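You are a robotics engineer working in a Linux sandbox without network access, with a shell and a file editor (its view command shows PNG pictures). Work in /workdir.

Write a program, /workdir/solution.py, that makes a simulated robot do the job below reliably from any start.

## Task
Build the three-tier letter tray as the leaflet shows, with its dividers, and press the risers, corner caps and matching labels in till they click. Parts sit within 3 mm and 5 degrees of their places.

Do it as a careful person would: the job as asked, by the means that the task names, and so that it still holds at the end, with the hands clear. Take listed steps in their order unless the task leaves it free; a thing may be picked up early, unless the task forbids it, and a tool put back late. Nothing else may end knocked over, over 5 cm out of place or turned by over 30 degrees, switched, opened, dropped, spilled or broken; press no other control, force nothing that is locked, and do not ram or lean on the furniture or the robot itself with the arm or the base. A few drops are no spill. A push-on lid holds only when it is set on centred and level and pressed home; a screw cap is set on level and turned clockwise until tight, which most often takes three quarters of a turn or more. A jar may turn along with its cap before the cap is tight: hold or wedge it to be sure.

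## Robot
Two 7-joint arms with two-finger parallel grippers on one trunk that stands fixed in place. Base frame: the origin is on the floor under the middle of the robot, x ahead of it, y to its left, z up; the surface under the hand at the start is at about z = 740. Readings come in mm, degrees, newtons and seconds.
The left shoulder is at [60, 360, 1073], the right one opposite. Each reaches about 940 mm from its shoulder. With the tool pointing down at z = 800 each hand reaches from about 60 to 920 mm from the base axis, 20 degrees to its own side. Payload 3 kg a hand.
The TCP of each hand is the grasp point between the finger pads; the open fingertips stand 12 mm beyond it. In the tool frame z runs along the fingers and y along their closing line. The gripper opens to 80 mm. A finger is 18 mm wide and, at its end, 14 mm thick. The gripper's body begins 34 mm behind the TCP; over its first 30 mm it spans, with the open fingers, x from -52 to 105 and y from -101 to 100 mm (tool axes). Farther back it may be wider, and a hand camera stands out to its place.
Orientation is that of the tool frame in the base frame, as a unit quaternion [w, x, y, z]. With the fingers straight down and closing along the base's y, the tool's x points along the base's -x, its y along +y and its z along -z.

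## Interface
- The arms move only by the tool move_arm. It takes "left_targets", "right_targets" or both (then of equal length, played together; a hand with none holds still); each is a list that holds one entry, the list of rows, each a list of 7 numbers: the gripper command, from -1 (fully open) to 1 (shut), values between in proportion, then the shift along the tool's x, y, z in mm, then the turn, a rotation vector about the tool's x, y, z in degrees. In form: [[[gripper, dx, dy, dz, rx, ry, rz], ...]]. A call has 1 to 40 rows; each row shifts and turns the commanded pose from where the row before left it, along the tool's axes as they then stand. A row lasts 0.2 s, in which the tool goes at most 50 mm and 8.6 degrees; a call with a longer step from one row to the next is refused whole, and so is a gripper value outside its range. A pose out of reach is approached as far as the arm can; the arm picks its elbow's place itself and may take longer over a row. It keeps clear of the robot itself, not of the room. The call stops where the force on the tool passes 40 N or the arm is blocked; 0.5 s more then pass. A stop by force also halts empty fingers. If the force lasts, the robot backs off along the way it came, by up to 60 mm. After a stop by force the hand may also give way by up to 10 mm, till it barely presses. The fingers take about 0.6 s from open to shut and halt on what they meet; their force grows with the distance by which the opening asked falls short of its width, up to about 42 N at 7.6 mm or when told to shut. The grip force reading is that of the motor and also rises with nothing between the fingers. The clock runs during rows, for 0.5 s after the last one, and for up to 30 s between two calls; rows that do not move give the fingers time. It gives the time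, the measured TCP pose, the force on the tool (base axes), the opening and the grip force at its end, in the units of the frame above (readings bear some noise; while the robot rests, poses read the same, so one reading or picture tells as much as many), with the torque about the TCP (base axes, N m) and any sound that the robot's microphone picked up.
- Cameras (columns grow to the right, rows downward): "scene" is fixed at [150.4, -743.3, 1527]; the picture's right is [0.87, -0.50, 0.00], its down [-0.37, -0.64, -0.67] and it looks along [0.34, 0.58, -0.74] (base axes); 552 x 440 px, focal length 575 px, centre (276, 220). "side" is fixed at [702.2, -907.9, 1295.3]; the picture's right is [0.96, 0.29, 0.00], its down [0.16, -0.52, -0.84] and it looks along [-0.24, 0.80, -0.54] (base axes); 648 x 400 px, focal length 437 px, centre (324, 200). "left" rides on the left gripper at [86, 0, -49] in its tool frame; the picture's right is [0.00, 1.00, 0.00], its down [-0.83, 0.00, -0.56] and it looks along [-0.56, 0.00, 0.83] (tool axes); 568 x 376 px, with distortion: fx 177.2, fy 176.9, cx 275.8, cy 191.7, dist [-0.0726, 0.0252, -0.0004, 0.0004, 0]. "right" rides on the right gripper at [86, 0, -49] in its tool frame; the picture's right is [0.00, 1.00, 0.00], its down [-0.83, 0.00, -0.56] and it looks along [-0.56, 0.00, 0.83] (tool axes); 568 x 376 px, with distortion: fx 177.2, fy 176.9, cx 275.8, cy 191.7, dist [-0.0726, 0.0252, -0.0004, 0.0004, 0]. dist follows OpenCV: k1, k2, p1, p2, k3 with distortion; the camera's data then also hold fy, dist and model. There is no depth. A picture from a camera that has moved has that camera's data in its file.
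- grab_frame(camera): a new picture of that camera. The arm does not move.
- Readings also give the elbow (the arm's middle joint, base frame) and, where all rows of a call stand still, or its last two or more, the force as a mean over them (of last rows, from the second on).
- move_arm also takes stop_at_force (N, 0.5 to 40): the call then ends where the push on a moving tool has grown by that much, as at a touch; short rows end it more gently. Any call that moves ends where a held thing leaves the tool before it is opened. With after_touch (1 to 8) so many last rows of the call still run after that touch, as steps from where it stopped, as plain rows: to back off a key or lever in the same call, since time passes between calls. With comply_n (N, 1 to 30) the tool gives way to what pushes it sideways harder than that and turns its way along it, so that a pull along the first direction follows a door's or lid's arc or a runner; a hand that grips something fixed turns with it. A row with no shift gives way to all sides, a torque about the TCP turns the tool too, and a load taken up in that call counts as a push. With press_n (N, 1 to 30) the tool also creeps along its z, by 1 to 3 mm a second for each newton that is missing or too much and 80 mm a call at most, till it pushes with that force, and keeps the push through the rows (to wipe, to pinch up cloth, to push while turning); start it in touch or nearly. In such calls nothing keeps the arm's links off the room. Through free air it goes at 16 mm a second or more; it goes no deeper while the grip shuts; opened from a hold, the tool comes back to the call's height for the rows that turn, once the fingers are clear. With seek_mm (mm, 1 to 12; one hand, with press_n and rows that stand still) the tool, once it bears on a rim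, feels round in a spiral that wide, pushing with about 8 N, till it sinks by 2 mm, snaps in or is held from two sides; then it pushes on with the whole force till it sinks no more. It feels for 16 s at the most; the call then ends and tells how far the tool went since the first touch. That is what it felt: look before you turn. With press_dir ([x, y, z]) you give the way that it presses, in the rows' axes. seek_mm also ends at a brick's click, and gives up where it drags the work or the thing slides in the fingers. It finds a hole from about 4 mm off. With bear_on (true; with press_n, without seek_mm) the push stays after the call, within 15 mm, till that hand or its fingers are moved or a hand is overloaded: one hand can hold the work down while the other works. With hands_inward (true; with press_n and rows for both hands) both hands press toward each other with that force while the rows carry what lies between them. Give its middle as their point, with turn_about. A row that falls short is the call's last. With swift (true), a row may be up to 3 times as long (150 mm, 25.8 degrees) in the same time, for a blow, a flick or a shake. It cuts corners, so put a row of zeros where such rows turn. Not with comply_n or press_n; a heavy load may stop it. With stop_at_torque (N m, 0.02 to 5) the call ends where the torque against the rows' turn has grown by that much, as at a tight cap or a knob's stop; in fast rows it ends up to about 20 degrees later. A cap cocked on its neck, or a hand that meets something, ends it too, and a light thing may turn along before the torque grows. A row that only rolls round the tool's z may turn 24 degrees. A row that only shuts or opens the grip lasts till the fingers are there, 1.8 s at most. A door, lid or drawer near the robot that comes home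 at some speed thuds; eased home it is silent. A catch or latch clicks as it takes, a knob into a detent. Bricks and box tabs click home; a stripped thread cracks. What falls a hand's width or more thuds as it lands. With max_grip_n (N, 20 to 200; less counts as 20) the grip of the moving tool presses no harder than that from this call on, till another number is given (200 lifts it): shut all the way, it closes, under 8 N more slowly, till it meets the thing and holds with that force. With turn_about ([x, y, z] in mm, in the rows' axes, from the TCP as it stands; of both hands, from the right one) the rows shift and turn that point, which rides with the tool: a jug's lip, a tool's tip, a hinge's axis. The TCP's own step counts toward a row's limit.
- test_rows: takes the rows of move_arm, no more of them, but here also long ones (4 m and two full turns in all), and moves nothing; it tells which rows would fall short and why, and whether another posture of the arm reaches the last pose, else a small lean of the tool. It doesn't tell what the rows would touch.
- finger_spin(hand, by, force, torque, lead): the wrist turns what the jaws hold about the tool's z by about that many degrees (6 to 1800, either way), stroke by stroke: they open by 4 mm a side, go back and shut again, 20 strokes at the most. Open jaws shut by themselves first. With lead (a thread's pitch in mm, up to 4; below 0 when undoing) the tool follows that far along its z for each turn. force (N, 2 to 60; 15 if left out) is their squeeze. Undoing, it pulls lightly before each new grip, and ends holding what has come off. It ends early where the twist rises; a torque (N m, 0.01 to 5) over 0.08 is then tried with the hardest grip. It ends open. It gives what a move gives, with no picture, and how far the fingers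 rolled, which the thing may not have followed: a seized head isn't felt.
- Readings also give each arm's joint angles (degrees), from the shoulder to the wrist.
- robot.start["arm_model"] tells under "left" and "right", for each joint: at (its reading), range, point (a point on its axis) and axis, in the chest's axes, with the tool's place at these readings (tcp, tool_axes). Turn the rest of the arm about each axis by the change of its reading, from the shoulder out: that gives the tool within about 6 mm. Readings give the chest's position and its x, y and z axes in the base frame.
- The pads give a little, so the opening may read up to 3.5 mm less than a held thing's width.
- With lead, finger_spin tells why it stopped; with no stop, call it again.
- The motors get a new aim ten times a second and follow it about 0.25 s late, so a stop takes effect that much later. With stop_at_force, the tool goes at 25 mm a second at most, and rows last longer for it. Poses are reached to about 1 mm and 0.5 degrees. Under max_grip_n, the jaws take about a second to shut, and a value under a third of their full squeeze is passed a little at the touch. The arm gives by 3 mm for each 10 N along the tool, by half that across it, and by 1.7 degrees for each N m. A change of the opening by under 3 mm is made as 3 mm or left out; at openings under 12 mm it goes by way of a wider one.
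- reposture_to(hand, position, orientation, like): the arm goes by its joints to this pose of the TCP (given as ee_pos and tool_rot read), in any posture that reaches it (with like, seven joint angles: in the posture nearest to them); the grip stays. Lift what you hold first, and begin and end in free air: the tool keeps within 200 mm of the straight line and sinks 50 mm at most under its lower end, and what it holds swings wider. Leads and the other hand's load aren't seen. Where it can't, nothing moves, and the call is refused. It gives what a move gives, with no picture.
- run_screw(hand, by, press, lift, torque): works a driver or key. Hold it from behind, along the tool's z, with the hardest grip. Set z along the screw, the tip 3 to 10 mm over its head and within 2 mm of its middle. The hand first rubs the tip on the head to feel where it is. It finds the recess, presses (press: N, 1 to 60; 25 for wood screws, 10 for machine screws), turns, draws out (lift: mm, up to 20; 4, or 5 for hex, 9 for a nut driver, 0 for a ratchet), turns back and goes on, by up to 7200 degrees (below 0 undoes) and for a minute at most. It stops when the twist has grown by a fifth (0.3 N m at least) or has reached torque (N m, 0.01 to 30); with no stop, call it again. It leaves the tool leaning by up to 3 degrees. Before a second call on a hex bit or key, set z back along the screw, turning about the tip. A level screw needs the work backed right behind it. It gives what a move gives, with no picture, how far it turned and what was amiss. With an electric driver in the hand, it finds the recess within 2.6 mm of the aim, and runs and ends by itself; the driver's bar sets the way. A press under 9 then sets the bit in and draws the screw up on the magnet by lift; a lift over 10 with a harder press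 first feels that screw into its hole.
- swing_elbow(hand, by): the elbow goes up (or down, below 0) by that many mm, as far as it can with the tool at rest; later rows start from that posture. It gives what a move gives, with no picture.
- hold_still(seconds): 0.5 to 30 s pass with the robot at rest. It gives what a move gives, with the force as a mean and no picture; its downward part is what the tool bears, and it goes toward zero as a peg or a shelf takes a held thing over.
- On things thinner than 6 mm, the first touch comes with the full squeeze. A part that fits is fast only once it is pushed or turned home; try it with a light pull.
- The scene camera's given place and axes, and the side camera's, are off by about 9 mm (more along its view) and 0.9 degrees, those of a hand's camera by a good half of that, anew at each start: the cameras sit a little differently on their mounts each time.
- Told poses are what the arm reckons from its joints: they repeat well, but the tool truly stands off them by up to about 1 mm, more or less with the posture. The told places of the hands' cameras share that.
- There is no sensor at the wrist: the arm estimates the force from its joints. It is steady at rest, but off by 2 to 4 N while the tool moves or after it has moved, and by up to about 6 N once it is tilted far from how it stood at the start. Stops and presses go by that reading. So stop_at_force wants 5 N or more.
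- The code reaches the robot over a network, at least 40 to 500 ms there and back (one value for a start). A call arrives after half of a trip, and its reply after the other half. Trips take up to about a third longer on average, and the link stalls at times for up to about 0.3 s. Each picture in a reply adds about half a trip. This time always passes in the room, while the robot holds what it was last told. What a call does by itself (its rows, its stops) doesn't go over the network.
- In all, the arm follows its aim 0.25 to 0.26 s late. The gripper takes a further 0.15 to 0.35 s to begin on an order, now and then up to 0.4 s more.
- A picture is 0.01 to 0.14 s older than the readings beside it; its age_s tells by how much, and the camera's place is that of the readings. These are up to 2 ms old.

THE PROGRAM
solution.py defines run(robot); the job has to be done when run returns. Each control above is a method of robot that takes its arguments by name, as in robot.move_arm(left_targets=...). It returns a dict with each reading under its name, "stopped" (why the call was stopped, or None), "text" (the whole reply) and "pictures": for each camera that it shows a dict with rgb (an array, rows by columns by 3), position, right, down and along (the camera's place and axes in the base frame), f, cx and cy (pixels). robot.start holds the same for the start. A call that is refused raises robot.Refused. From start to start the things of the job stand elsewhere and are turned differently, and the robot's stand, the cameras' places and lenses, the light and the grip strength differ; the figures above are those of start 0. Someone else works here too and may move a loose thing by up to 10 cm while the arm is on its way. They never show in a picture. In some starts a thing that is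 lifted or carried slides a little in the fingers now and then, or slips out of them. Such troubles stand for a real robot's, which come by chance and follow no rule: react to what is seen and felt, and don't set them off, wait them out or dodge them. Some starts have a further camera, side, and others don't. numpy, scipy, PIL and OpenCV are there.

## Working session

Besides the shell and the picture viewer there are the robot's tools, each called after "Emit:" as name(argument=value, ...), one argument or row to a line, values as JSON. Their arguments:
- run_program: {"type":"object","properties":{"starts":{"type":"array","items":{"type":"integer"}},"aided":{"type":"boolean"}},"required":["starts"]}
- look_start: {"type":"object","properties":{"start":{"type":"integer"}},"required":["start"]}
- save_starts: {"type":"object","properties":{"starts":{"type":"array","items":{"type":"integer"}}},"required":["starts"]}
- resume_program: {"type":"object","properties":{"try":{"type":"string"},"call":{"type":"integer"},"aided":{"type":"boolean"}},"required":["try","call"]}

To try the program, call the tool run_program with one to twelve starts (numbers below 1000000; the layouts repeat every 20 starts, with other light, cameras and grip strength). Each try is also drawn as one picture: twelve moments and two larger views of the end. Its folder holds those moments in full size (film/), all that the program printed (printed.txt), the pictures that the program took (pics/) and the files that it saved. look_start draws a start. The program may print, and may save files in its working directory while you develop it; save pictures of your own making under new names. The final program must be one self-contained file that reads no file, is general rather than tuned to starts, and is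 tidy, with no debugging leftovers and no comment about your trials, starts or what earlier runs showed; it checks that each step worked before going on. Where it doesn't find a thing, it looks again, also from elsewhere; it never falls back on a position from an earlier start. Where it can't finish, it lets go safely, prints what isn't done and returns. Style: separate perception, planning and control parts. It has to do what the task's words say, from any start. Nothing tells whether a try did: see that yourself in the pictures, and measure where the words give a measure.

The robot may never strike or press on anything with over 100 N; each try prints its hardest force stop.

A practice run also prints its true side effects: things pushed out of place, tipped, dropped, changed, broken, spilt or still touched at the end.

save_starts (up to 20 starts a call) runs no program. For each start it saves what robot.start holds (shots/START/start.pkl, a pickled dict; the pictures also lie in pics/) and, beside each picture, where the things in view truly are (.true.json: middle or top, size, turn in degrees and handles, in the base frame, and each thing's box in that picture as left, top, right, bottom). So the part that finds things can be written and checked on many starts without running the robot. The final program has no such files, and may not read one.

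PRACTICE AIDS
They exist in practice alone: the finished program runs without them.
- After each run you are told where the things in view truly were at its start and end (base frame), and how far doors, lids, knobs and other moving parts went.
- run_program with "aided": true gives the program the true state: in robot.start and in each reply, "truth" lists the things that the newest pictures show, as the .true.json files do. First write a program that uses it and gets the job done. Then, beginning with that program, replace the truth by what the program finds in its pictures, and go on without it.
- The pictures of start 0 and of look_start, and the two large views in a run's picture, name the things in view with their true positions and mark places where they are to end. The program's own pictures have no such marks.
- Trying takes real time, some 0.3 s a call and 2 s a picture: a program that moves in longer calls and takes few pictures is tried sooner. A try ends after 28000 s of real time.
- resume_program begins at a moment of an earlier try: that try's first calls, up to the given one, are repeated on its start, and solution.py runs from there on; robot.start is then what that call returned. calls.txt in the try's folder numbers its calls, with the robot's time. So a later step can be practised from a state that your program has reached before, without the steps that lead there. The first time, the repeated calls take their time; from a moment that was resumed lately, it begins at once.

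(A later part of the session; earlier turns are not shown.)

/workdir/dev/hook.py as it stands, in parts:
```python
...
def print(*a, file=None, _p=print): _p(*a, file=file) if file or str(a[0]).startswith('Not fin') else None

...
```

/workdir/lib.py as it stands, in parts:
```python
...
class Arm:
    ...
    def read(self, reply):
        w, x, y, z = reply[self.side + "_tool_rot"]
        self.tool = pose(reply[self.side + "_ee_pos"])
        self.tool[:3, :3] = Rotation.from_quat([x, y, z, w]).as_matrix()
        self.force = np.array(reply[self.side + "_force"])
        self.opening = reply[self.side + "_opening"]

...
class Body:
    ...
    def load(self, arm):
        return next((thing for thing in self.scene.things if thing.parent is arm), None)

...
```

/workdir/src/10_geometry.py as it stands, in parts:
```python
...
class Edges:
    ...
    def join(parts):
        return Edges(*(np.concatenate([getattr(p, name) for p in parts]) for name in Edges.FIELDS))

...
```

```bash
cd /workdir && python3 lg.py -q runs/040_* | cut -c1-330; cat ed.py
```

```text
== runs/040_start505
[360] riser r l0 w13  !![369]the_part_slipped_out_of_the_fingers F0.45@513,-107,747 F0.0@453,105,836 F0.05@506,93,842 F0.05@578,104,823 F0.28@508,-110,747 F0.12@396,-300,760 F0.11@643,67,740 F0.12@655,-501,761 F0.06@493,-304,768 F0.05@387,-43,776 F0.06@484,-84,749 !![552]SLID_4_True_[-23._17.]
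[555] riser r l0 w60  SETDOWN t753.5 F0.7@581,-294,747
[585] riser r l0 w13 HAND t0.8 p*-0.7 OK !![626]SLID_3_False_[0._0.]
[799] divider r l0 w2  t-0.0 p:-0.0 t0.0 p:0.0 t0.0 p:0.0 OK !![846]the_left_hand_met_something !![875]SLID_4_True_[_1._-31.] !![875]no_plan
[878] divider l l0 w2  t-0.3 p:-0.2 t0.0 p:0.0 t0.0 p:0.0 OK !![929]SLID_3_True_[-0._26.]
== runs/040_start506
[73] cap l l14 w17  SETDOWN t758.1
== runs/040_start507
[284] riser l l12 w13  t7.8 p:7.8 t7.4 p:7.3 t7.3 p:7.2 t7.5 p:7.4 t7.2 p:7.2 t7.1 p:7.1 t0.7 p*-0.8 OK
== runs/040_start508
[75] cap r l36 w17  SETDOWN t765.1
[100] cap r l12 w17  SETDOWN t765.2
[562] cap r l0 w6 HAND t0.1 p*-0.9 OK
== runs/040_start509
[47] cap r l24 w17  SETDOWN t765.2
== runs/040_start510
[59] cap r l12 w17  SETDOWN t762.9
[618] divider r l0 w2  t1.6 p:0.2 !![644]does_not_sit_in_its_place
== runs/040_start511
== runs/040_start512
[278] orange label r l0 w4  t1.4 p:1.3 p:-0.3 p:-1.9 t1.3 p:1.0 p:0.7 p:0.6 t0.7 p:0.5 p:0.5 p:-0.1 t0.4 p:0.2 p:0.2 p:-0.0 t8.0 p:0.3 p:0.2 p:0.0 p:0.0 t7.5 p:0.3 p:0.2 p:-0.0 p:-0.1 t0.6 p:0.2 p:0.1 p:0.1 t0.5 p:0.2 p:0.1 p:0.1 t8.2 p:2.7 p:-0.0 p:0.2 p:-0.0 t7.6 p:-0.1 p:-0.1 p:0.0 p:0.0 t7.8 p:-0.1 p:0.0 p:-0.1 p:-0.0 t8.2 p
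[569] orange label r l0 w4  t7.3 p:7.2 t1.3 p:1.1 p:0.9 p:-0.8 t-0.6 p:-0.3 p:-0.7 p:-1.8 t6.5 p:-0.8 p:-0.9 p:-0.7 p:-0.9 t7.0 p:-0.2 p:-0.3 p:-0.4 p:-0.7 t-0.7 p:-0.7 p:-0.7 p:-0.9 t-0.8 p:-0.8 p:-0.7 p:-0.9 t6.8 p:-0.3 p:-0.3 p:-0.6 p:-0.6 t7.0 p:-0.8 p:-0.9 p:-0.8 p:-0.8 t-0.8 p:-0.6 p:-0.6 p:-0.8 t6.9 p:0.3 p:-0.7 p:-0.7 p:
[947] cream tray r l0 w3  !![949]the_cream_tray_is_not_where_it_was
== runs/040_start513
[206] orange tray l l0 w3  !![208]the_orange_tray_is_not_where_it_was
[564] divider l l0 w2  !![573]the_part_slipped_out_of_the_fingers F0.77@517,155,756
[595] divider l l0 w41  t766.8 !![605]the_fingers_missed_the_divider F0.76@531,131,742 !![638]SLID_4_True_[-119._-23.]
[641] divider l l12 w41  t754.0 !![651]the_fingers_missed_the_divider F0.66@508,135,741 !![672]SLID_0_False_[0._0.] !![672]DRAG_divider_[508._135._741.] t757.8 p*758.0 F0.7@537,136,742
[747] divider l l12 w45  t753.9 !![759]the_fingers_missed_the_divider F0.77@556,147,742
[781] divider l l12 w45  t754.2 !![791]the_fingers_missed_the_divider F0.63@576,160,742
[814] divider l l0 w37 HAND t752.4 t23.4 t23.1 t25.9 t-0.0 p:-0.0 t0.0 p:0.0 t0.0 p:0.0 OK !![918]the_left_hand_met_something
== runs/040_start514
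[47] cap l l36 w17  SETDOWN t765.9
[375] cream tray r l0 w3  !![384]the_part_slipped_out_of_the_fingers
== runs/040_start515
[67] cap l l36 w17  SETDOWN t765.5
[426] cap l l0 w17  !![428]is_not_where_it_was
[483] cap r l0 w6 HAND t0.8 p*-0.5 OK
[552] cap l l14 w17  t7.6 p:7.3 t7.5 p:7.4 t7.8 p:7.5 t7.6 p:7.3 t7.5 p:7.2 t7.6 p:7.0 t7.4 p:6.8 t7.0 p:6.0 t7.0 p:6.4 t6.6 p:6.1 t6.5 p:5.5 t6.5 p:6.1 t6.5 p:6.3 t6.5 p:5.9 !![760]does_not_find_its_seat SETDOWN t762.6
== runs/040_start516
[113] teal label l l0 w4  !![122]the_left_arm_fell_short SETDOWN SETDOWN SETDOWN SETDOWN SETDOWN t765.2 F0.79@601,309,754
[230] orange tray l l0 w3  !![232]the_orange_tray_is_not_where_it_was
def sub(p,*pairs):
    s=open(p).read()
    for a,b in pairs:
        assert s.count(a)==1,(p,a,s.count(a))
        s=s.replace(a,b)
    open(p,'w').write(s)
def cut(p,a,b,new):
    s=open(p).read(); i=s.index(a); j=s.index(b,i) if b else len(s); open(p,'w').write(s[:i]+new+s[j:])
G,V,S,P,C,L,J=('/workdir/src/'+n+'.py' for n in ('10_geometry','20_vision','30_scene','40_planning','50_control','55_lookout','60_job'))
```

```bash
cd /workdir && awk '/^\[11[3-9]\]|^\[1[2-3][0-9]\]/' runs/040_start516/log.txt | cut -c1-260 | head -50; sed -n '108,135p' runs/040_start516/joints.txt | cut -c1-150 | head -40
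```

```text
[113] PICK teal label [319. 222. 746.] left hd -1 lean 0 w 4.1 cost 0.7  cpu 50
[115]   refit rack [-1.09 -0.24  0.    0.    0.   -0.08] 0.85 672
[120]   closed 4.5 [ 0.17  0.09 -0.3 ]
[122]   # ['left hand out of reach, approached as far as the arm can: row 2 (row 2: joint 4 at its end (1 is at the shoulder); short by 22.0 mm and 0.0 degrees)']
[122] TROUBLE the left arm fell short
[122] SETDOWN teal label [520. 310. 740.]
[123]   # ['left hand out of reach, approached as far as the arm can: row 1 (row 1: joint 4 at its end (1 is at the shoulder); short by 7.0 mm and 0.0 degrees)']
[123] TROUBLE the left arm fell short
[123] SETDOWN teal label [520. 310. 740.]
[124]   # ['left hand out of reach, approached as far as the arm can: row 1 (row 1: joint 4 at its end (1 is at the shoulder); short by 22.0 mm and 0.0 degrees)']
[124] TROUBLE the left arm fell short
[124] SETDOWN teal label [560. 330. 740.]
[125]   # ["left hand out of reach, approached as far as the arm can: row 1 (row 1: the arm would meet the robot's body; short by 7.0 mm and 0.0 degrees)"]
[125] TROUBLE the left arm fell short
[125] SETDOWN teal label [560. 330. 740.]
[126]   # ["left hand out of reach, approached as far as the arm can: row 1 (row 1: the arm would meet the robot's body; short by 6.0 mm and 0.0 degrees)"]
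[126] TROUBLE the left arm fell short
[126] SETDOWN teal label [600. 310. 740.]
[128]   touch [600.7 308.7 781.4] -> [600.5 308.8 765.2] lean 0 True yaw 0 0 T [-0.07 -0.14 -0.13]
[139]   fallen teal label 0.79 [601.1  308.86 754.01] z [-0.  0.  1.] x [-1.  0. -0.]
140 move_arm [390, 612, 1050, -150, 46, 120, 142, -41, 71, 30] [390, -610, 1050, -35, -22, -2, 145, -1, 57, -1]
141 reposture_to [390, 610, 1050, -35, -22, -2, 145, -1, 57, -1] [390, -610, 1050, -35, -22, -2, 145, -1, 57, -1]
143 move_arm [602, 309, 790, 5, 28, 0, 127, 0, 24, -175] [390, -610, 1050, -35, -22, -2, 145, -1, 57, -1]
145 move_arm [602, 309, 769, 5, 31, 1, 126, 0, 22, -174] [390, -610, 1050, -35, -22, -2, 145, -1, 57, -1]
146 move_arm [602, 309, 767, 5, 32, 0, 127, -1, 21, -175] [390, -610, 1050, -35, -22, -2, 145, -1, 57, -1]
147 move_arm [602, 309, 767, 5, 32, 0, 126, -1, 22, -174] [390, -610, 1050, -35, -22, -2, 145, -1, 57, -1]
148 move_arm [602, 308, 765, 5, 32, 1, 126, 0, 22, -174] [390, -610, 1050, -35, -22, -2, 145, -1, 57, -1]
149 move_arm [602, 309, 765, 4, 32, 1, 126, 0, 22, -175] [390, -610, 1050, -35, -22, -2, 145, -1, 57, -1]
150 move_arm [602, 309, 766, 5, 32, 0, 126, -1, 22, -174] [390, -610, 1050, -35, -22, -2, 145, -1, 57, -1]
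151 move_arm [602, 309, 766, 5, 32, 0, 126, -1, 22, -174] [390, -610, 1050, -35, -22, -2, 145, -1, 57, -1]
152 move_arm [602, 308, 778, 5, 30, 0, 127, -1, 23, -174] [390, -610, 1050, -35, -22, -2, 145, -1, 57, -1]
153 move_arm [353, 10, 813, 46, 16, 3, 145, -3, 19, -33] [390, -610, 1050, -35, -22, -2, 145, -1, 57, -1]
155 move_arm [366, 11, 795, 45, 19, 3, 143, -3, 18, -34] [390, -610, 1050, -35, -22, -2, 145, -1, 57, -1]
156 move_arm [366, 10, 788, 46, 21, 2, 143, -4, 16, -33] [390, -610, 1050, -35, -22, -2, 145, -1, 57, -1]
157 move_arm [366, 10, 785, 46, 21, 2, 143, -4, 16, -33] [390, -610, 1050, -35, -22, -2, 145, -1, 57, -1]
158 move_arm [366, 10, 784, 45, 21, 3, 142, -4, 16, -34] [390, -610, 1050, -35, -22, -2, 145, -1, 57, -1]
159 move_arm [366, 10, 784, 46, 21, 3, 142, -3, 16, -33] [390, -610, 1050, -35, -22, -2, 145, -1, 57, -1]
160 move_arm [365, 11, 782, 45, 22, 3, 143, -3, 15, -34] [390, -610, 1050, -35, -22, -2, 145, -1, 57, -1]
161 move_arm [366, 10, 784, 46, 21, 2, 143, -4, 16, -34] [390, -610, 1050, -35, -22, -2, 145, -1, 57, -1]
162 move_arm [366, 10, 776, 46, 23, 2, 142, -4, 15, -33] [390, -610, 1050, -35, -22, -2, 145, -1, 57, -1]
163 move_arm [366, 10, 775, 46, 23, 2, 142, -4, 15, -33] [390, -610, 1050, -35, -22, -2, 145, -1, 57, -1]
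164 move_arm [366, 10, 775, 46, 23, 2, 142, -4, 15, -33] [390, -610, 1050, -35, -22, -2, 145, -1, 57, -1]
165 move_arm [366, 10, 774, 46, 23, 2, 142, -4, 14, -33] [390, -610, 1050, -35, -22, -2, 145, -1, 57, -1]
166 move_arm [366, 10, 774, 46, 23, 2, 142, -4, 14, -33] [390, -610, 1050, -35, -22, -2, 145, -1, 57, -1]
167 move_arm [366, 10, 774, 46, 23, 2, 142, -4, 14, -33] [390, -610, 1050, -35, -22, -2, 145, -1, 57, -1]
168 move_arm [366, 10, 802, 45, 18, 3, 144, -4, 18, -34] [390, -610, 1050, -35, -22, -2, 145, -1, 57, -1]
170 move_arm [389, 610, 1051, -13, -24, -23, 145, -11, 58, 7] [390, -610, 1050, -35, -22, -2, 145, -1, 57, -1]
171 reposture_to [390, 610, 1050, -35, -22, -2, 145, -1, 57, -1] [390, -610, 1050, -35, -22, -2, 145, -1, 57, -1]
```

```bash
cd /workdir && cat src/40_planning.py
```

```text
# ======================================================================== planning

SIDES = {"left": 1, "right": -1}
OPPOSITE = {"left": "right", "right": "left"}
WRIST_RANGE, STEEPEST = 150.0, 100.0
ROOMY = 15.0                # a gap beyond this is as good as any
SAG = 0.45                  # a load that tips in the fingers may hang lower by this share of its overhang

# The leaflet's steps, part by part: which part goes into which tray, and where.
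Step = collections.namedtuple("Step", "name tray seat")


def tier(colour, corner_part):
    """The label goes in after the back corners, whose parts leave room to take it, and before the front ones."""
    corners = [Step(corner_part, colour + " tray", pose((*corner, TRAY_HEIGHT))) for corner in CORNERS]
    return corners[2:] + [Step(colour + " label", colour + " tray", pose((0, POCKET_Y, POCKET_FLOOR)))] + corners[:2]


ON_RISERS = pose((0, 0, TRAY_HEIGHT + RISER_BODY))
STEPS = [*tier("teal", "riser"), Step("orange tray", "teal tray", ON_RISERS),
         *tier("orange", "riser"), Step("cream tray", "orange tray", ON_RISERS),
         *tier("cream", "cap"), *(Step("divider", "cream tray", pose((0, y, SLOT_FLOOR))) for y in SLOT_YS)]


def shoulder(side):
    return np.array([60.0, 360.0 * SIDES[side], 1073.0])


def wrist_of(tool):
    return tool[:3, 3] - 210 * tool[:3, 2]


def wrist_middle(side, tool):
    """The heading that a tool in this place has when the wrist is in the middle of its range."""
    x, y, _ = wrist_of(tool) - shoulder(side)
    return np.degrees(np.arctan2(y, x)) - 45.0 * SIDES[side]


def wrist_turn(side, tool):
    return wrap(heading(tool) - wrist_middle(side, tool))


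def strain(side, tool):
    """How awkward a pose is for an arm: 0 if easy, infinite if out of its range."""
    reach = norm((wrist_of(tool) - shoulder(side))[:2])
    turn = abs(wrist_turn(side, tool))
    across = -tool[1, 3] * SIDES[side]
    if turn > WRIST_RANGE or not 260 < reach < 780 or across > 300:
        return np.inf
    return max(0, turn - 100) / 40 + max(0, reach - 520) / 100 + max(0, 330 - reach) / 50 + max(0, across - 100) / 50


def work_strain(side, tool):
    """The same for a pose in which a part is taken up or pushed home, which goes best with the tool upright."""
    tilt = norm(lean(tool))
    return strain(side, tool) + tilt / 10 if tilt < STEEPEST else np.inf


def between(side, stops, step, turn=8.0):
    """Poses that follow on from the first stop through the others, with the wrist going the way that it can."""
    spans = [np.r_[t[:3, 3], wrist_middle(side, t) + wrist_turn(side, t), lean(t)] for t in stops]
    poses = []
    for a, b in zip(spans, spans[1:]):
        count = np.ceil(max(norm(b[:3] - a[:3]) / step, (abs(b[3] - a[3]) + norm(b[4:] - a[4:])) / turn, 1e-6))
        poses += [nudged(tool_pose(c[:3], c[3]), [0, 0, 0, *c[4:]]) for c in np.linspace(a, b, int(count) + 1)[1:]]
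    return poses


def backed_off(tool, distance):
    return tool @ pose((0, 0, -distance))


def way_out(tool):
    """The way by which open fingers come off a part: straight up or, if they do not close level, out along their pads."""
    way = UP - tool[2, 1] * tool[:3, 1] - abs(tool[2, 1]) * tool[:3, 2]
    return way / norm(way)


def short_of(tool, distance):
    return shifted(tool, distance * way_out(tool))


def viewpoint(eye, yaw=0.0, pitch=20.0):
    """The tool's pose that puts its camera at eye."""
    tool = tool_pose((0, 0, 0), yaw, pitch)
    return shifted(tool, eye - (tool @ NOMINAL_MOUNT)[:3, 3])


class Obstacles:
    """All that a hand must keep clear of."""

    def __init__(self, placed_shapes):
        points = np.vstack([apply(where, shape.skin) for shape, where in placed_shapes] + [[0, 0, 0]])
        self.points = np.asfortranarray(points[np.argsort(points[:, 2])])
        self.known = {}

    def gap(self, shape, where, beside=False):
        """How far a shape is from the obstacles; with beside, only from those that reach up to it."""
        hull = apply(where, shape.hull)
        low, high, bottom = hull.min(0) - ROOMY - 3, hull.max(0) + ROOMY + 3, hull[:, 2].min()
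        level = self.points[slice(*np.searchsorted(self.points[:, 2], (bottom - 0.7 if beside else low[2], high[2])))]
        x, y, _ = level.T
        local = apply(inv(where), level[(x > low[0]) & (x < high[0]) & (y > low[1]) & (y < high[1])])
        near = ((local > shape.low - ROOMY - 3) & (local < shape.high + ROOMY + 3)).all(1)
        above_table = ROOMY if beside and bottom > TABLE_Z + 0.7 else bottom - TABLE_Z
        return min(shape.distance(local[near]), above_table)

    def hand_gap(self, side, tool, opening, landing=False):
        """The least gap of the fingers, the hand and the wrist, up to ROOMY. Landing fingers may reach what is under them."""
        toward = apply(inv(tool), shoulder(side))
        wrist = tool @ pose(yaw=np.degrees(np.arctan2(toward[1], toward[0])))
        gap = ROOMY
        for shape, where, margin in ((HAND, tool, 2), (fingers(round(opening)), tool, 0), (WRIST, wrist, 2)):
            if gap > 0:
                gap = min(gap, self.gap(shape, where, beside=landing and not margin) - margin)
        return gap

    def cost(self, side, tool, opening):
        """What speaks against bringing a hand down to this pose; infinite if it cannot be done."""
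        key = (side, round(opening), *np.round(tool[:3].ravel(), 1))
            cost, gap = work_strain(side, tool), ROOMY
            for distance, height in ((0, 0), (15, 0), (40, 0), (60, 20), (60, 80)):
                if np.isfinite(cost) and gap > 1:
                    gap = min(gap, self.hand_gap(side, raised(short_of(tool, distance), height), opening, True))
            self.known[key] = cost + tightness(gap)

    def clear_height(self, side, tool, opening):
        """This pose, raised if need be till the hand has room."""
        while self.hand_gap(side, tool, opening) < ROOMY - 3:
            tool = raised(tool, 15)
        return tool

    def route(self, side, start, end, opening, load=None):
        """Stops that lead up from start, across as low as is safe, and down to end. load is (shape, in the tool)."""
        def clear(tool):
            carried = load is None or self.gap(load[0], raised(tool, -sag) @ load[1]) >= ROOMY - 3
            return carried and self.hand_gap(side, tool, opening) >= ROOMY - 5

        sag = load and SAG * norm(apply(start @ load[1], load[0].hull)[:, :2] - start[:2, 3]).max()
        halfway = between(side, [start, end], 20.0)
        halfway = halfway[len(halfway) // 2]
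        round_by = 400.0 if load else min(start[0, 3], end[0, 3], 400.0)       # a load keeps off the table's edge
        detour = shifted(halfway, (round_by - halfway[0, 3], 0, 0))
        for z in max(start[2, 3], end[2, 3], TABLE_Z + 75) + np.arange(0, 300, 15):
            for corners in ([start, end], [start, detour, end]):
                stops = [at_height(corner, z) for corner in corners]
                if all(clear(tool) for tool in between(side, stops, 20.0)[::-1] + stops[:1]):
                    return stops + [end]
        raise Trouble(f"there is no free way for the {side} arm")


def tightness(gap):
    return max(20 / gap - 20 / ROOMY, 0) if gap > 1 else np.inf


# A hold is the tool's pose in a part's own frame, the width that the jaws read there give or take slack, and their
# opening before and after. Only a hold from the top leaves the part free to go into its seat.
Hold = collections.namedtuple("Hold", "tool width slack opening cost from_top")
ALL_ROUND, ALONG, ACROSS, LEANS = range(0, 360, 15), (0, 180), (90, 270), (0, -12, 12, -24, 24)
ON_HEAD, ON_SIDE, ASKEW = [pitched(180)], [pitched(-90)], [pitched(-CAP_RESTS[1])]
ON_FACE, ON_END = ([pose(yaw=turn) @ pitched(-90) for turn in turns] for turns in (ACROSS, ALONG))


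def holds(width, tips, yaws, pitches=(0,), spots=((0, 0),), rests=None, cost=0.0):
    """Holds over some spots, with the fingertips down to the height tips, on a part that stands or rests like this."""
    found = []
    for rest, spot, yaw, pitch in itertools.product(rests or [SELF], spots, yaws, pitches):
        depth = FINGER_TIP * np.cos(np.radians(pitch)) + PAD_X * abs(np.sin(np.radians(pitch)))
        opening = width + (12 if width < 25 else 8)
        tool = rest @ tool_pose((*spot, tips + depth), yaw, pitch)
        found.append(Hold(tool, width, 2.5 if rests else 1.5, opening, cost, not rests))
    return found


def rough_holds(part):
    """Ways to pinch a stray from above however it lies, good only for moving it. The jaws turn it as they shut."""
    found = []
    for yaw in ALL_ROUND:
        frame = pose((*part.middle[:2], 0), yaw)
        x, y, z = apply(inv(frame) @ part.pose, part.shape.wires).T
        for along in max(np.ptp(x) / 2 - PAD_X, 4) * np.array([0, -1, 1]):
            near = np.abs(x - along) < PAD_X + 3
            width, across = np.ptp(y[near]), (y[near].min() + y[near].max()) / 2
            deepest = max(z[near].min() + 1, z.max() - 36)
            for tips in {deepest, max(deepest, z[near].max() - 9)} if width < 68 else ():
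                found += holds(width, tips, [0], LEANS + (36, 46), [(along, across)], [inv(part.pose) @ frame],
                               cost=4 + width / 8 + abs(along) / 30 + (tips - deepest) / 5)
    return [hold._replace(slack=hold.width - 1.5) for hold in found]


TRAY_HOLDS = [hold for x, side in itertools.product((-WALL_X, WALL_X), (-1, 1))
              for hold in holds(2.8, 6, [90 * side], spots=[(x, -12 * side)])
              + holds(2.8, 10, [90 * side], (-40, -20, 20, 40), [(x, 5)], cost=2)]
HOLDS = {
    TRAY: TRAY_HOLDS,
    RIBBED_TRAY: TRAY_HOLDS,
    RISER: (holds(13.1, 14, ALL_ROUND, LEANS) + holds(13.1, -12, ALL_ROUND, rests=ON_HEAD, cost=1)
            + holds(13.1, -5, ALONG, LEANS, [(4, 0)], ON_SIDE)
            + holds(13.1, -5, ALONG, LEANS, [(23, 0), (36, 0)], ON_SIDE, cost=1)
            + holds(60.0, -5, ACROSS, (0,), [(23, -4), (23, 0), (23, 4)], ON_SIDE, cost=3)),
    CAP: (holds(16.7, 2.5, ALL_ROUND, LEANS + (-36, 36))
          + holds(6.3, -7, ALONG, (0,), [(-11, 0)], ON_SIDE, cost=1)
          + holds(6.3, 0.5, ALL_ROUND, rests=ON_HEAD, cost=1)
          + holds(16.7, -9, ALL_ROUND, LEANS, rests=ON_HEAD)
          + holds(16.7, -6, ALONG, LEANS, [(5, 0)], ON_SIDE) + holds(18.0, -6, ACROSS, LEANS, [(2, 0)], ON_SIDE, cost=2)
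          + holds(16.7, -5, ALONG, LEANS, [(5, 0)], ASKEW) + holds(18.0, -5, ACROSS, LEANS, [(4, 0)], ASKEW, cost=3)),
    LABEL: (holds(4.1, 13, ALONG, LEANS) + holds(4.1, 13, ALONG, LEANS, [(-10, 0), (10, 0)], cost=2)
            + holds(47.0, 13, ACROSS, cost=8) + holds(47.0, 17, ACROSS, cost=9)
            + holds(47.0, -1.5, ALONG, (0,), [(2, 0), (6, 0), (14, 0)], ON_FACE)
            + holds(27.0, -1.5, ACROSS, (0,), [(14, 0)], ON_FACE)
            + holds(4.1, -9, ALONG, rests=ON_HEAD) + holds(4.1, 14, ALONG, (0,), [(10, 0)], ON_END)),
    DIVIDER: (holds(2.3, 24, ALONG, LEANS) + holds(2.3, 24, ALONG, (0,), [(-25, 0), (25, 0)], cost=2)
              + holds(37.0, -0.5, ACROSS, (0,), [(19, -58), (19, 0), (19, 58)], ON_FACE)),
}
SYMMETRY = {RISER: ALL_ROUND, CAP: ALL_ROUND, LABEL: ALONG, DIVIDER: ALONG, TRAY: (0,), RIBBED_TRAY: (0,)}


def all_holds(part):
    return HOLDS[part.shape] + (rough_holds(part) if part.parent is None and part.shape in SMALL else [])


# An arm takes a part by a hold and brings it to the pose goal. There the other hand may take it over by a second hold.
Plan = collections.namedtuple("Plan", "cost side hold goal second")


def best_seating(obstacles, side, shape, hold, seat):
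    """The best way for a hand to bring what it holds into a seat: its cost, and the part's pose there."""
    best = (np.inf, None)
    for turn in SYMMETRY[shape]:
        where = seat @ pose(yaw=turn)
        if work_strain(side, where @ hold.tool) < best[0]:
            cost = obstacles.cost(side, where @ hold.tool, hold.opening)
            best = min(best, (cost, where), key=lambda entry: entry[0])
    return best


def ranked_plans(scene, part, usable, go_on):
    """Plans that begin by shutting the jaws on a part and on nothing else, cheapest first.

    go_on gives the further cost, the goal and the second hold.
    """
    obstacles = Obstacles(scene.apart_from(part))
    where, ready = part.pose, []
    options = [(hold.cost + work_strain(side, where @ hold.tool), side, hold) for hold in usable for side in SIDES]
    for least, side, hold in sorted((o for o in options if np.isfinite(o[0])), key=lambda option: option[0]):
        while ready and ready[0].cost <= least:
            yield ready.pop(0)
        cost = hold.cost + obstacles.cost(side, where @ hold.tool, hold.opening)
        if np.isfinite(cost) and obstacles.gap(fingers(round(hold.width)), where @ hold.tool, beside=True) > 0:
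            more, goal, second = go_on(obstacles, side, hold)
            if np.isfinite(more):
                ready = sorted(ready + [Plan(cost + more, side, hold, goal, second)], key=lambda plan: plan.cost)
    yield from ready


def fresh_first(plans, tries):
    """The plans that have not been tried, in their order, and then the others, least tried first."""
    tried = []
    for plan in plans:
        if tries(plan):
            tried.append(plan)
        else:
            yield plan
    yield from sorted(tried, key=tries)


def direct_plans(scene, part, seat):
    """Plans in which one hand brings a part to its seat."""
    return ranked_plans(scene, part, [hold for hold in HOLDS[part.shape] if hold.from_top],
                        lambda obstacles, side, hold: (*best_seating(obstacles, side, part.shape, hold, seat), None))


def meeting_pose(side, giver, taker, place):
    """The pose of a part at which two hands on it, each from its own side, lean alike."""
    half = np.arccos(np.clip(giver[:3, 2] @ taker[:3, 2], -1, 1)) / 2
    inward, down = np.array([0, -SIDES[side] * np.sin(half), 0]), -UP * np.cos(half)
    turn, _ = Rotation.align_vectors([down + inward, down - inward, (-1, 0, 1)],
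                                     [giver[:3, 2], taker[:3, 2], giver[:3, 0]], [1, 1, 0.001])
    return twist([*place, *turn.as_rotvec(degrees=True)])


def finger_gap(first, second):
    """The least gap between the fingers of two hands that pass a part from one hold to another."""
    offset = inv(first.tool) @ second.tool
    pairs = [(fingers(round(a)), fingers(round(b))) for a, b in (
        (first.width, second.opening), (first.width, second.width), (first.opening, second.width))]
    return min(min(a.distance(apply(offset, b.wires)), b.distance(apply(inv(offset), a.wires))) for a, b in pairs)


def handover_plans(scene, part, seat):
    """Plans for a part that lies on its side or head: one hand turns it up, the other takes it from the top."""
    top = max(apply(thing.pose, thing.shape.high)[2] for thing in scene.things if thing.shape is not LEAFLET)
    places = [(460, 0, max(top + 100, 920) + rise) for rise in (0, 50)]
    seconds = [hold for hold in HOLDS[part.shape] if hold.from_top and norm(lean(hold.tool)) < 1
               and round(heading(hold.tool)) % 90 == 0]
    seconds += [hold._replace(tool=raised(hold.tool, 6), cost=hold.cost + 1) for hold in seconds if part.shape is not CAP]

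    def go_on(obstacles, side, hold):
        best, other = (np.inf, None, None), OPPOSITE[side]
        for place, second in itertools.product(places, seconds):
            goal = meeting_pose(side, hold.tool, second.tool, place)
            giver, taker = goal @ hold.tool, goal @ second.tool
            cost = second.cost + strain(side, giver) + strain(other, taker)
            if cost < best[0]:
                cost += tightness(finger_gap(hold, second)) / 4
            if cost < best[0]:
                cost += tightness(min(Obstacles([(HAND, giver)]).hand_gap(other, taker, second.opening),
                                      obstacles.hand_gap(side, giver, 80), obstacles.hand_gap(other, taker, 80)))
            if cost < best[0]:
                cost += best_seating(obstacles, other, part.shape, second, seat)[0]
                best = min(best, (cost, goal, second), key=lambda entry: entry[0])
        return best

    passable = [hold for hold in HOLDS[part.shape] if not hold.from_top and norm(lean(part.pose @ hold.tool)) < 55]
    return ranked_plans(scene, part, [hold for hold in passable if any(finger_gap(hold, s) > 1 for s in seconds)], go_on)


def seating_plans(scene, part, seat):
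    return itertools.chain(direct_plans(scene, part, seat), handover_plans(scene, part, seat))


def resting_places(scene, part, turned):
    """Poses in which a part, tilted like this, could rest on the bare table away from the stack, nearest first."""
    obstacles = Obstacles(scene.apart_from(part))
    room = 35 + norm(part.shape.high - part.shape.low) / 2 * (part.shape in SMALL)
    stack, taken = scene["teal tray"].middle[:2], [part.middle[:2]]
    for spot in sorted(scene.bare, key=lambda spot: norm(spot - part.middle[:2])):
        if (abs(spot - stack)[1] > 250 and norm(spot - taken).min() > 40 and scene.floor_under(spot) == TABLE_Z
                and norm(obstacles.points[:, :2] - spot).min() > room):
            taken.append(spot)
            for turn in (0, 90, -90, 180):
                goal = resting(part.shape, pose(yaw=turn) @ turned, spot, TABLE_Z)
                if obstacles.gap(part.shape, raised(goal, 2), beside=True) > ROOMY - 3:
                    yield goal


def best_setting_down(obstacles, side, hold, goals):
    """The first of some goals at which a hand can set a part down with ease, or else the best: its cost, and that goal."""
    best = (np.inf, None)
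    for goal in goals:
        tool = raised(goal @ hold.tool, 2)
        if work_strain(side, tool) < best[0]:
            best = min(best, (obstacles.cost(side, tool, hold.opening), goal), key=lambda entry: entry[0])
        if best[0] < 0.3 + norm(lean(tool)) / 10:
            break
    return best


def foreseen(scene, part, steps):
    """The scene as it will be when a part is wanted, that part in it, and its seat. Strays are wanted first."""
    future = scene.copy()
    twin = future.things[scene.things.index(part)]
    wanted = [index for index, step in enumerate(steps) if step.name == part.name][0 if part.parent is None else -1]
    for step in steps[:wanted]:
        for other in [thing for thing in future.spare(step.name) if thing is not twin][:1]:
            other.attach(future[step.tray], step.seat)
            other.fitted = True
    return future, twin, future[steps[wanted].tray].pose @ steps[wanted].seat


def shifting_plans(scene, part, steps, urgent):
    """Plans that only move a part: to where it can be brought to its seat from when it is wanted, or if urgent anywhere."""
    future, twin, seat = foreseen(scene, part, steps)

    def handy(goal):
        twin.attach(None, goal)
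        return any(seating_plans(future, twin, seat))

    places = list(itertools.islice(resting_places(scene, part, part.pose), 28))
    goals = list(itertools.islice(filter(handy, places), 8)) or (places[:8] if urgent else [])
    return ranked_plans(scene, part, all_holds(part) if goals else [],
                        lambda obstacles, side, hold: (*best_setting_down(obstacles, side, hold, goals), None))


def dragging_plans(scene, part):
    """Plans that draw a stray out of a corner, to where it has most room, with the shut fingertips on its top."""
    points = apply(part.pose, part.shape.wires)
    top = points[points[:, 2] > points[:, 2].max() - 2]
    x, y, z = min(top, key=lambda point: norm(point - top.mean(0)))
    usable = [hold._replace(opening=0) for yaw in ALL_ROUND for aside in itertools.product((0, -6, 6), (0, -10, 10))
              for hold in holds(0, z + 3, [0], (0, -24, 24), [aside], [inv(part.pose) @ pose((x, y, 0), yaw)], norm(aside) / 5)]
    around = Obstacles(scene.apart_from(part))

    def room(shift):
        gaps = [around.gap(part.shape, raised(shifted(part.pose, share * shift), 2), beside=True) for share in (0.2, 0.5, 1)]
        return sum(gaps) * (min(gaps) > 0) * scene.over_table(part.middle + 2 * shift)

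    shift = max((pose(yaw=yaw)[:3, 0] * 35 for yaw in ALL_ROUND), key=room)
    goal = shifted(part.pose, shift)
    return ranked_plans(scene, part, usable if room(shift) else [],
                        lambda _, side, hold: (around.cost(side, goal @ hold.tool, 0), goal, None))


def sliding_way(scene, shift):
    """The stops by which the stack can slide by a shift between the racks, or None."""
    base, along = scene["teal tray"], scene["rack"].pose[:3, 0]
    around = Obstacles(scene.apart_from(*scene.family(base)))

    def clear(step):
        where = shifted(base.pose, step)
        feet = apply(where, [(1.1 * x, 1.1 * y, 0) for x, y in CORNERS])
        return not step.any() or all(map(scene.over_table, feet)) and around.gap(base.shape, where) > min(start - 0.5, 1.9)

    start = around.gap(base.shape, base.pose)
    for corner in (shift / 2, shift - along * (shift @ along), along * (shift @ along)):
        legs = [np.linspace(a, b, 2 + int(norm(b - a) / 8)) for a, b in ((shift, corner), (corner, 0 * shift))]
        if all(map(clear, np.vstack(legs))):
            return [corner, shift]
    return None


def freeing_shifts(scene, part):
    """Shifts of the stack that give a hand more room to take a part, best first. What lies in the stack would go along."""
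    if (np.abs(apply(inv(scene["teal tray"].pose), part.middle)[:2]) < (WALL_X, WALL_Y)).all():
        return []
    stack, without, found = scene.family(scene["teal tray"]), scene.copy(), []
    twin = without.things[scene.things.index(part)]
    without.things = [copied for copied, thing in zip(without.things, scene.things) if thing not in stack]
    plans = list(ranked_plans(without, twin, all_holds(part), lambda *_: (0, None, None)))
    for along, across in itertools.product(range(-120, 121, 24), range(-56, 57, 8)):
        shift, best = scene["rack"].pose[:3, :2] @ (along, across), np.inf
        if sliding_way(scene, shift):
            obstacles = Obstacles([(thing.shape, shifted(thing.pose, shift)) for thing in stack])
            for plan in itertools.takewhile(lambda plan: plan.cost < best, plans):
                best = min(best, plan.cost + obstacles.cost(plan.side, part.pose @ plan.hold.tool, plan.hold.opening))
            found.append((best + norm(shift) / 20, shift))
    unmoved = min(cost for cost, shift in found if not shift.any())
    return [shift for cost, shift in sorted(found, key=lambda entry: entry[0]) if cost < unmoved]


def sliding_plans(scene, shift):
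    """Plans that slide the stack by its top tray, best at the trailing end, from where it is least apt to tip."""
    top = scene.stack()[-1]
    goal, ahead = shifted(top.pose, shift), shift @ top.pose[:3, 1] / norm(shift)
    around = Obstacles(scene.apart_from(*scene.family(scene["teal tray"])))
    usable = [hold._replace(cost=2 + ahead * y / 30) for x, y in itertools.product((-WALL_X, WALL_X), (-66, 0, 66))
              for hold in holds(2.8, 6, ACROSS, spots=[(x, y)])]
    return ranked_plans(scene, top, usable,
                        lambda _, side, hold: (around.cost(side, goal @ hold.tool, hold.opening), goal, None))


def taking_order(scene, steps):
    """The parts that would do for the next step: strays, those beside the next label, those that the stack will hem in."""
    def effort(*situation):
        return next((plan.cost for plan in direct_plans(*situation)), 100)

    def rank(part):
        return (effort(scene, part, seat) * 1.3 - effort(*foreseen(scene, part, steps))
                + norm(part.middle - seat[:3, 3]) / 300 - 20 * any(norm(part.middle - at) < 65 for at in labels))

    seat, parts = scene[steps[0].tray].pose @ steps[0].seat, scene.spare(steps[0].name)
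    labels = [label.middle for step in steps[1:3] for label in scene.spare(step.name) if label.shape is LABEL]
    return [part for part in parts if part.parent is None] + sorted((p for p in parts if p.parent is not None), key=rank)


def close_viewpoints(scene, part, reachable):
    """Two poses, as (side, tool), from which one arm's camera sees a part from close by and from different sides."""
    obstacles = Obstacles(scene.apart_from())
    size = norm(part.shape.high - part.shape.low)
    points = apply(part.pose, part.shape.wires[::1 + len(part.shape.wires) // 12])
    slopes = (60, 45, 30) if part.shape is CAP else (30, 45)         # from above, a cap's head hides its pin
    options = []
    for yaw, rise, slope in itertools.product(range(0, 360, 30), (0, 25, 55, 95, 150, 220), slopes):
        eye = part.middle + pose(yaw=yaw)[:3, :3] @ (-np.tan(np.radians(slope)), 0, 1) * (65 + size / 2 + rise)
        hidden = np.any([shape.hides(apply(inv(where), eye), apply(inv(where), points), 1)
                         for shape, where in scene.apart_from(part, part.parent)], axis=0).mean()
        tool, cost = viewpoint(eye, yaw, 0), norm(eye - part.middle) / 40 + 10 * hidden + abs(slope - slopes[0]) / 7
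        options += [(cost + strain(side, tool), side, tool) for side in SIDES]
    chosen = []
    for cost, side, tool in sorted(options, key=lambda option: option[0]):
        differs = all(side == s and 55 < abs(wrap(heading(tool) - heading(t))) < 155 for s, t in chosen)
        if len(chosen) < 2 and differs and np.isfinite(cost):
            if obstacles.cost(side, tool, 80) - strain(side, tool) < 1 and reachable(side, tool):
                chosen.append((side, tool))
    return chosen
```

```bash
cd /workdir && awk '$1>=108 && $1<=130' runs/040_start516/joints.txt | cut -c1-150; awk '/^\[9[0-9]\]|^\[10[0-9]\]|^\[11[0-2]\]/' runs/040_start516/log.txt | cut -c1-200 | tail -8
```

```text
108 move_arm [390, 610, 1050, -35, -22, -2, 145, -1, 57, -1] [586, -61, 798, 38, 34, -8, 115, 9, 30, -10]
109 move_arm [390, 610, 1050, -35, -22, -2, 145, -1, 57, -1] [585, -61, 823, 38, 31, -8, 115, 8, 34, -9]
111 move_arm [390, 610, 1050, -35, -22, -2, 145, -1, 57, -1] [390, -610, 1050, 2, -27, -37, 144, -19, 60, 13]
112 reposture_to [390, 610, 1050, -35, -22, -2, 145, -1, 57, -1] [390, -610, 1050, -35, -22, -2, 145, -1, 57, -1]
114 move_arm [319, 221, 796, -22, 7, 37, 170, -43, 6, 58] [390, -610, 1050, -35, -22, -2, 145, -1, 57, -1]
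116 move_arm [318, 222, 775, -8, 14, 19, 165, -69, 4, 79] [390, -610, 1050, -35, -22, -2, 145, -1, 57, -1]
117 move_arm [318, 222, 773, -9, 14, 20, 165, -67, 5, 77] [390, -610, 1050, -35, -22, -2, 145, -1, 57, -1]
118 move_arm [318, 222, 772, -7, 14, 18, 165, -69, 5, 79] [390, -610, 1050, -35, -22, -2, 145, -1, 57, -1]
119 move_arm [318, 222, 771, -6, 15, 17, 164, -72, 4, 82] [390, -610, 1050, -35, -22, -2, 145, -1, 57, -1]
120 move_arm [318, 222, 771, -6, 15, 17, 164, -72, 4, 82] [390, -610, 1050, -35, -22, -2, 145, -1, 57, -1]
121 move_arm [318, 222, 784, -11, 11, 23, 167, -61, 5, 72] [390, -610, 1050, -35, -22, -2, 145, -1, 57, -1]
122 move_arm [318, 222, 807, -37, 1, 61, 174, -14, 6, 37] [390, -610, 1050, -35, -22, -2, 145, -1, 57, -1]
123 move_arm [318, 221, 807, -37, 1, 61, 174, -14, 6, 37] [390, -610, 1050, -35, -22, -2, 145, -1, 57, -1]
124 move_arm [318, 222, 808, -44, 1, 68, 174, -12, 6, 36] [390, -610, 1050, -35, -22, -2, 145, -1, 57, -1]
125 move_arm [319, 222, 808, -48, 1, 72, 174, -11, 6, 35] [390, -610, 1050, -35, -22, -2, 145, -1, 57, -1]
126 move_arm [319, 221, 808, -49, 1, 73, 174, -14, 6, 37] [390, -610, 1050, -35, -22, -2, 145, -1, 57, -1]
127 move_arm [601, 309, 781, -32, 36, 34, 125, -41, 30, 33] [390, -610, 1050, -35, -22, -2, 145, -1, 57, -1]
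128 move_arm [600, 309, 765, -31, 38, 32, 124, -43, 29, 34] [390, -610, 1050, -35, -22, -2, 145, -1, 57, -1]
129 move_arm [600, 309, 766, -31, 38, 32, 124, -43, 29, 34] [390, -610, 1050, -35, -22, -2, 145, -1, 57, -1]
130 move_arm [600, 309, 766, -31, 38, 32, 124, -43, 29, 34] [390, -610, 1050, -35, -22, -2, 145, -1, 57, -1]
[96]   closed 13.3 [ 0.1   0.13 -1.  ]
[99]   held riser [-0.02 -0.   -0.29 -0.    0.35 -0.  ] 0.70 126 0.70 True
[99]   refit teal tray [ 0.18 -1.16  0.    0.    0.   -0.19] 0.73 257
[105]   touch [-0.04  0.12 10.29] -> [-0.09  0.14  0.89] lean 0 True yaw -30.17 -30.17 T [-0.01  0.28  0.04]
[106]   # ['heard: snap']
[107]   press (21,) True [ 1.72 -0.58 -0.51]
[110]   refit teal tray [-1.26 -2.51  0.    0.    0.    1.38] 0.70 364
[110] DONE riser
```

```bash
cd /workdir && grep -h "out of reach" runs/03[2-9]_*/log.txt runs/040_*/log.txt | sed 's/.*(row [0-9]*: //; s/short by.*//' | sort | uniq -c | sort -rn | head; grep -l "fell short" runs/03[2-9]_*/log.txt runs/040_*/log.txt; cat > t123.py <<'E'
import glob,re,numpy as np
rows=[]
for f in sorted(glob.glob('runs/03[2-9]_*/log.txt')+glob.glob('runs/040_*/log.txt')):
    L=open(f).read().split('PICK')[1:]
    for b in L:
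        m=re.match(r' (.*?) \[(.*?)\] (\w+) hd (\S+) lean (\S+)',b)
        p=np.array(m[2].split(),float); s=1 if m[3]=='left' else -1
        r=np.hypot(p[0]-60,p[1]-360*s)
        if r<325 and 'tray' not in m[1]: rows.append((round(r),f[5:17],m[1],m[4],m[5],'short' if 'fell short' in b else ''))
for r in sorted(rows)[:40]: print(*r)
print(len(rows))
E
python3 t123.py
```

```text
      4 joint 4 at its end (1 is at the shoulder); 
      2 the arm would meet the robot's body; 
runs/034_start461/log.txt
runs/040_start516/log.txt
275 032_start419 teal label -90 0 
275 035_start479 teal label -90 0 
275 036_start488 teal label 0 0 
275 037_start499 teal label -90 0 
275 040_start508 teal label 0 0 
276 033_start428 teal label 0 0 
276 034_start468 teal label 0 0 
278 033_start425 cap 0 12 
278 034_start465 cap 0 12 
278 036_start485 cap 180 0 
278 037_start502 teal label -4 0 
278 040_start505 cap -180 0 
279 032_start402 teal label -4 0 
279 034_start462 teal label -4 0 
280 036_start482 teal label -4 0 
281 034_start469 cap 120 0 
281 036_start489 cap 105 0 
281 040_start509 cap 30 0 
282 032_start409 cap 105 0 
285 034_start461 orange label 0 0 
287 032_start404 teal label 1 0 
287 033_start444 teal label 1 0 
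287 034_start464 teal label 1 0 
287 036_start484 teal label 1 0 
287 037_start504 teal label 1 0 
289 032_start407 orange label 0 0 
289 032_start409 orange label 0 0 
289 033_start421 cap 135 0 
289 034_start467 orange label 0 0 
289 034_start469 orange label 0 0 
289 035_start474 orange label 0 0 
289 036_start481 cap 90 0 
289 036_start487 orange label 0 0 
289 036_start489 orange label 0 0 
289 037_start494 orange label 0 0 
289 037_start501 cap 135 0 
289 040_start507 orange label 0 0 
289 040_start509 orange label 0 0 
289 040_start514 orange label 0 0 
290 032_start414 orange label 0 0 
214
```

```bash
cd /workdir && for r in 040_start508 037_start504; do c=$(grep "PICK teal label" runs/$r/log.txt | head -1); echo $c; n=$(echo $c | sed 's/\[\([0-9]*\)\].*/\1/'); awk -v n=$n '$1>=n+1 && $1<=n+10' runs/$r/joints.txt | cut -c1-150 | sed -n '1p;5,9p'; done; grep -B3 -A3 "fell short" runs/034_start461/log.txt | cut -c1-200 | head -12; python3 - <<'E'
import pickle
s=pickle.load(open('/workdir/shots/0/start.pkl','rb')) if __import__('os').path.exists('/workdir/shots/0/start.pkl') else None
if s:
    m=s['arm_model']['left']
    print({k:(v if k!='joints' else [(j['at'],j['range'],j['point'],j['axis']) for j in v]) for k,v in m.items()})
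E
```

```text
[176] PICK teal label [322. 278. 746.] left hd 0 lean 0 w 4.1 cost 1.1 cpu 67
177 move_arm [323, 277, 796, -66, -25, 108, 168, 82, 24, -38] [390, -610, 1050, -35, -22, -2, 145, -1, 57, -1]
182 move_arm [320, 278, 772, -75, -31, 119, 165, 93, 27, -46] [390, -610, 1050, -35, -22, -2, 145, -1, 57, -1]
183 move_arm [321, 277, 771, -76, -32, 119, 165, 93, 27, -46] [390, -610, 1050, -35, -22, -2, 145, -1, 57, -1]
184 move_arm [321, 277, 771, -75, -32, 119, 165, 93, 27, -46] [390, -610, 1050, -35, -22, -2, 145, -1, 57, -1]
185 move_arm [321, 277, 782, -72, -29, 115, 166, 89, 25, -42] [390, -610, 1050, -35, -22, -2, 145, -1, 57, -1]
186 move_arm [369, 76, 814, -71, -25, 123, 148, 53, 28, -86] [390, -610, 1050, -35, -22, -2, 145, -1, 57, -1]
[103] PICK teal label [327. 256. 746.] left hd 1 lean 0 w 4.1 cost 0.9 cpu 46
104 move_arm [326, 255, 797, -54, -48, 104, 166, 91, 47, -35] [390, -610, 1050, -34, -22, -3, 145, -2, 57, -1]
109 move_arm [328, 255, 771, -61, -50, 111, 163, 96, 46, -38] [390, -610, 1050, -34, -22, -3, 145, -2, 57, -1]
110 move_arm [326, 256, 771, -61, -50, 111, 164, 97, 46, -39] [390, -610, 1050, -34, -22, -3, 145, -2, 57, -1]
111 move_arm [326, 255, 783, -58, -49, 108, 165, 94, 46, -37] [390, -610, 1050, -34, -22, -3, 145, -2, 57, -1]
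112 move_arm [366, 72, 813, -55, -46, 109, 145, 74, 45, -96] [390, -610, 1050, -34, -22, -3, 145, -2, 57, -1]
[3074] TROUBLE LOST the orange label could not be fitted
[3074] SETDOWN orange label [ 340. -430.  740.]
[3075]   # ['right hand out of reach, approached as far as the arm can: row 15 (row 15: joint 4 at its end (1 is at the shoulder); short by 27.0 mm and 0.0 degrees)']
[3075] TROUBLE the right arm fell short
[3075] SETDOWN orange label [ 340. -490.  740.]
[3077]   touch [ 340.  -486.8  784.8] -> [ 339.9 -486.3  764.4] lean 0 True yaw 0 0 T [-0.05  0.23 -0.08]
[3088]   fallen orange label 0.74 [ 339.76 -496.27  754.02] z [-0. -0.  1.] x [-0. -1. -0.]
{'at': [20.33, 8.41, 5.75, 118.39, -1.18, 53.26, 26.71], 'range': [[-164.0, 164.0], [-99.0, 99.0], [-164.0, 164.0], [6.0, 174.0], [-164.0, 164.0], [-33.0, 179.0], [-209.0, 119.0]], 'point': [[60.0, 360.0, 0.0], [60.0, 360.0, 0.0], [103.4, 343.9, 312.6], [176.6, 308.0, 300.6], [496.4, 149.2, 136.9], [496.4, 149.2, 136.9], [575.1, 109.8, 29.9]], 'axis': [[0.0, 0.0, -1.0], [0.3475, 0.9377, 0.0], [-0.1372, 0.0508, -0.9892], [0.4386, 0.8986, -0.0147], [-0.7161, 0.3593, 0.5984], [0.4497, 0.8932, 0.0019], [-0.0006, -0.0018, 1.0]], 'slides': [False, False, False, False, False, False, False], 'tcp': [575.2, 110.0, -70.1], 'tool_axes': [[-1.0, 0.0003, -0.0006], [0.0003, 1.0, 0.0018], [0.0006, 0.0018, -1.0]]}
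```

```bash
cd /workdir && grep -n "RISER_PIN\|CAP_PIN\|POCKET_TOP" src/10_geometry.py | head -4; cat > t124.py <<'E'
import glob,re,numpy as np,collections
cnt=collections.defaultdict(collections.Counter); long=[]
for f in sorted(glob.glob('runs/03[2-9]_*/log.txt')+glob.glob('runs/040_*/log.txt')):
    for b in open(f).read().split('PICK')[1:]:
        name=re.match(r' (.*?) \[',b)[1].split()[-1]
        if name in('tray','divider'): continue
        T=[(float(m[2].split()[2]),m[3]) for m in re.finditer(r'touch \[(.*?)\] -> \[(.*?)\] lean (\d+)',b) if float(m[2].split()[2])<100]
        if not T: continue
        cnt[name][len(T)]+=1
        if len(T)>2: long.append((name,f[5:17],'lean',T[0][1],' '.join('%.1f'%t[0] for t in T)))
for k,v in cnt.items(): print(k,sorted(v.items()))
for l in sorted(long): print(*l)
E
python3 t124.py | cut -c1-150
```

```text
254:POCKET_Y, POCKET_TOP, POCKET_FLOOR = -115.6, 13.8, 6.0
256:RISER_PIN, RISER_BODY, RISER_TOP = 8.0, 42.0, 53.8
257:CAP_PIN, CAP_HEAD = 7.5, 11.5
269:             [(-width, width), (-length - 1, half - WALL_Y), (0, POCKET_TOP)],
riser [(1, 655), (2, 12), (7, 1)]
label [(1, 223), (2, 16), (3, 6), (4, 3), (14, 14)]
cap [(1, 329), (5, 1), (14, 2)]
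cap 032_start406 lean 36 7.8 7.7 7.6 7.3 7.2 7.4 7.5 7.2 7.2 7.1 7.5 -0.2 7.4 -0.4
cap 037_start500 lean 36 7.8 6.9 7.0 6.9 -3.1
cap 040_start515 lean 36 7.6 7.5 7.8 7.6 7.5 7.6 7.4 7.0 7.0 6.6 6.5 6.5 6.5 6.5
label 032_start406 lean 0 7.3 9.0 0.8
label 033_start423 lean 0 7.9 9.3 6.0
label 033_start435 lean 0 7.5 8.3 6.6
label 033_start446 lean 0 5.2 9.4 3.3
label 034_start452 lean 12 6.7 7.0 6.8 5.1
label 034_start461 lean 0 10.7 7.3 7.5 7.5 7.4 7.5 7.4 7.2 7.5 7.7 6.6 6.7 7.1 7.2
label 034_start461 lean 0 10.9 7.4 7.2 7.5 6.8 6.8 6.9 6.9 6.6 6.9 6.6 6.9 7.1 7.1
label 034_start461 lean 0 11.0 7.6 7.3 7.6 7.4 7.5 7.6 7.7 7.7 7.7 7.4 7.5 7.7 6.8
label 034_start461 lean 0 11.1 7.8 6.7 7.0 6.8 6.9 6.9 7.2 7.6 7.3 7.4 6.8 6.8 6.5
label 034_start461 lean 0 11.6 8.1 7.0 7.1 3.1 3.3 3.1 3.2 3.3 3.3 3.8 7.8 6.9 7.6
label 034_start461 lean 0 12.0 8.5 7.1 7.0 7.1 7.2 7.3 7.1 7.2 7.8 7.1 7.2 7.5 7.2
label 034_start461 lean 0 12.0 8.6 6.9 7.0 7.2 7.2 7.5 8.2 6.8 6.7 6.7 6.5 6.8 6.6
label 034_start461 lean 0 12.3 8.9 6.9 7.2 7.5 7.8 7.1 1.8 1.6 2.0 1.8 2.0 1.4 2.1
label 034_start461 lean 1 10.4 7.2 7.2 7.3 7.3 7.3 7.3 7.0 7.4 7.3 7.3 7.3 7.3 7.5
label 034_start461 lean 1 11.3 7.6 7.7 7.0 7.1 6.9 7.0 7.1 6.8 7.1 6.9 7.2 7.0 7.1
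label 034_start461 lean 1 11.7 8.3 6.9 7.0 7.0 7.1 7.0 6.9 7.3 7.2 7.4 7.4 7.4 7.4
label 034_start461 lean 12 11.1 7.5 7.6 7.6 7.7 6.9 6.8 6.6 6.8 6.8 6.7 7.0 6.9 7.0
label 036_start485 lean 0 7.3 7.2 8.5 6.8
label 037_start494 lean 1 3.7 12.9 2.2
label 037_start495 lean 0 7.8 7.1 0.0
label 037_start497 lean 0 7.3 9.6 7.0 6.3
label 040_start512 lean 0 7.3 1.3 -0.6 6.5 7.0 -0.7 -0.8 6.8 7.0 -0.8 6.9 6.7 -0.7 6.2
label 040_start512 lean 15 1.4 1.3 0.7 0.4 8.0 7.5 0.6 0.5 8.2 7.6 7.8 8.2 -1.4 -0.7
riser 040_start507 lean 12 7.8 7.4 7.3 7.5 7.2 7.1 0.7
```

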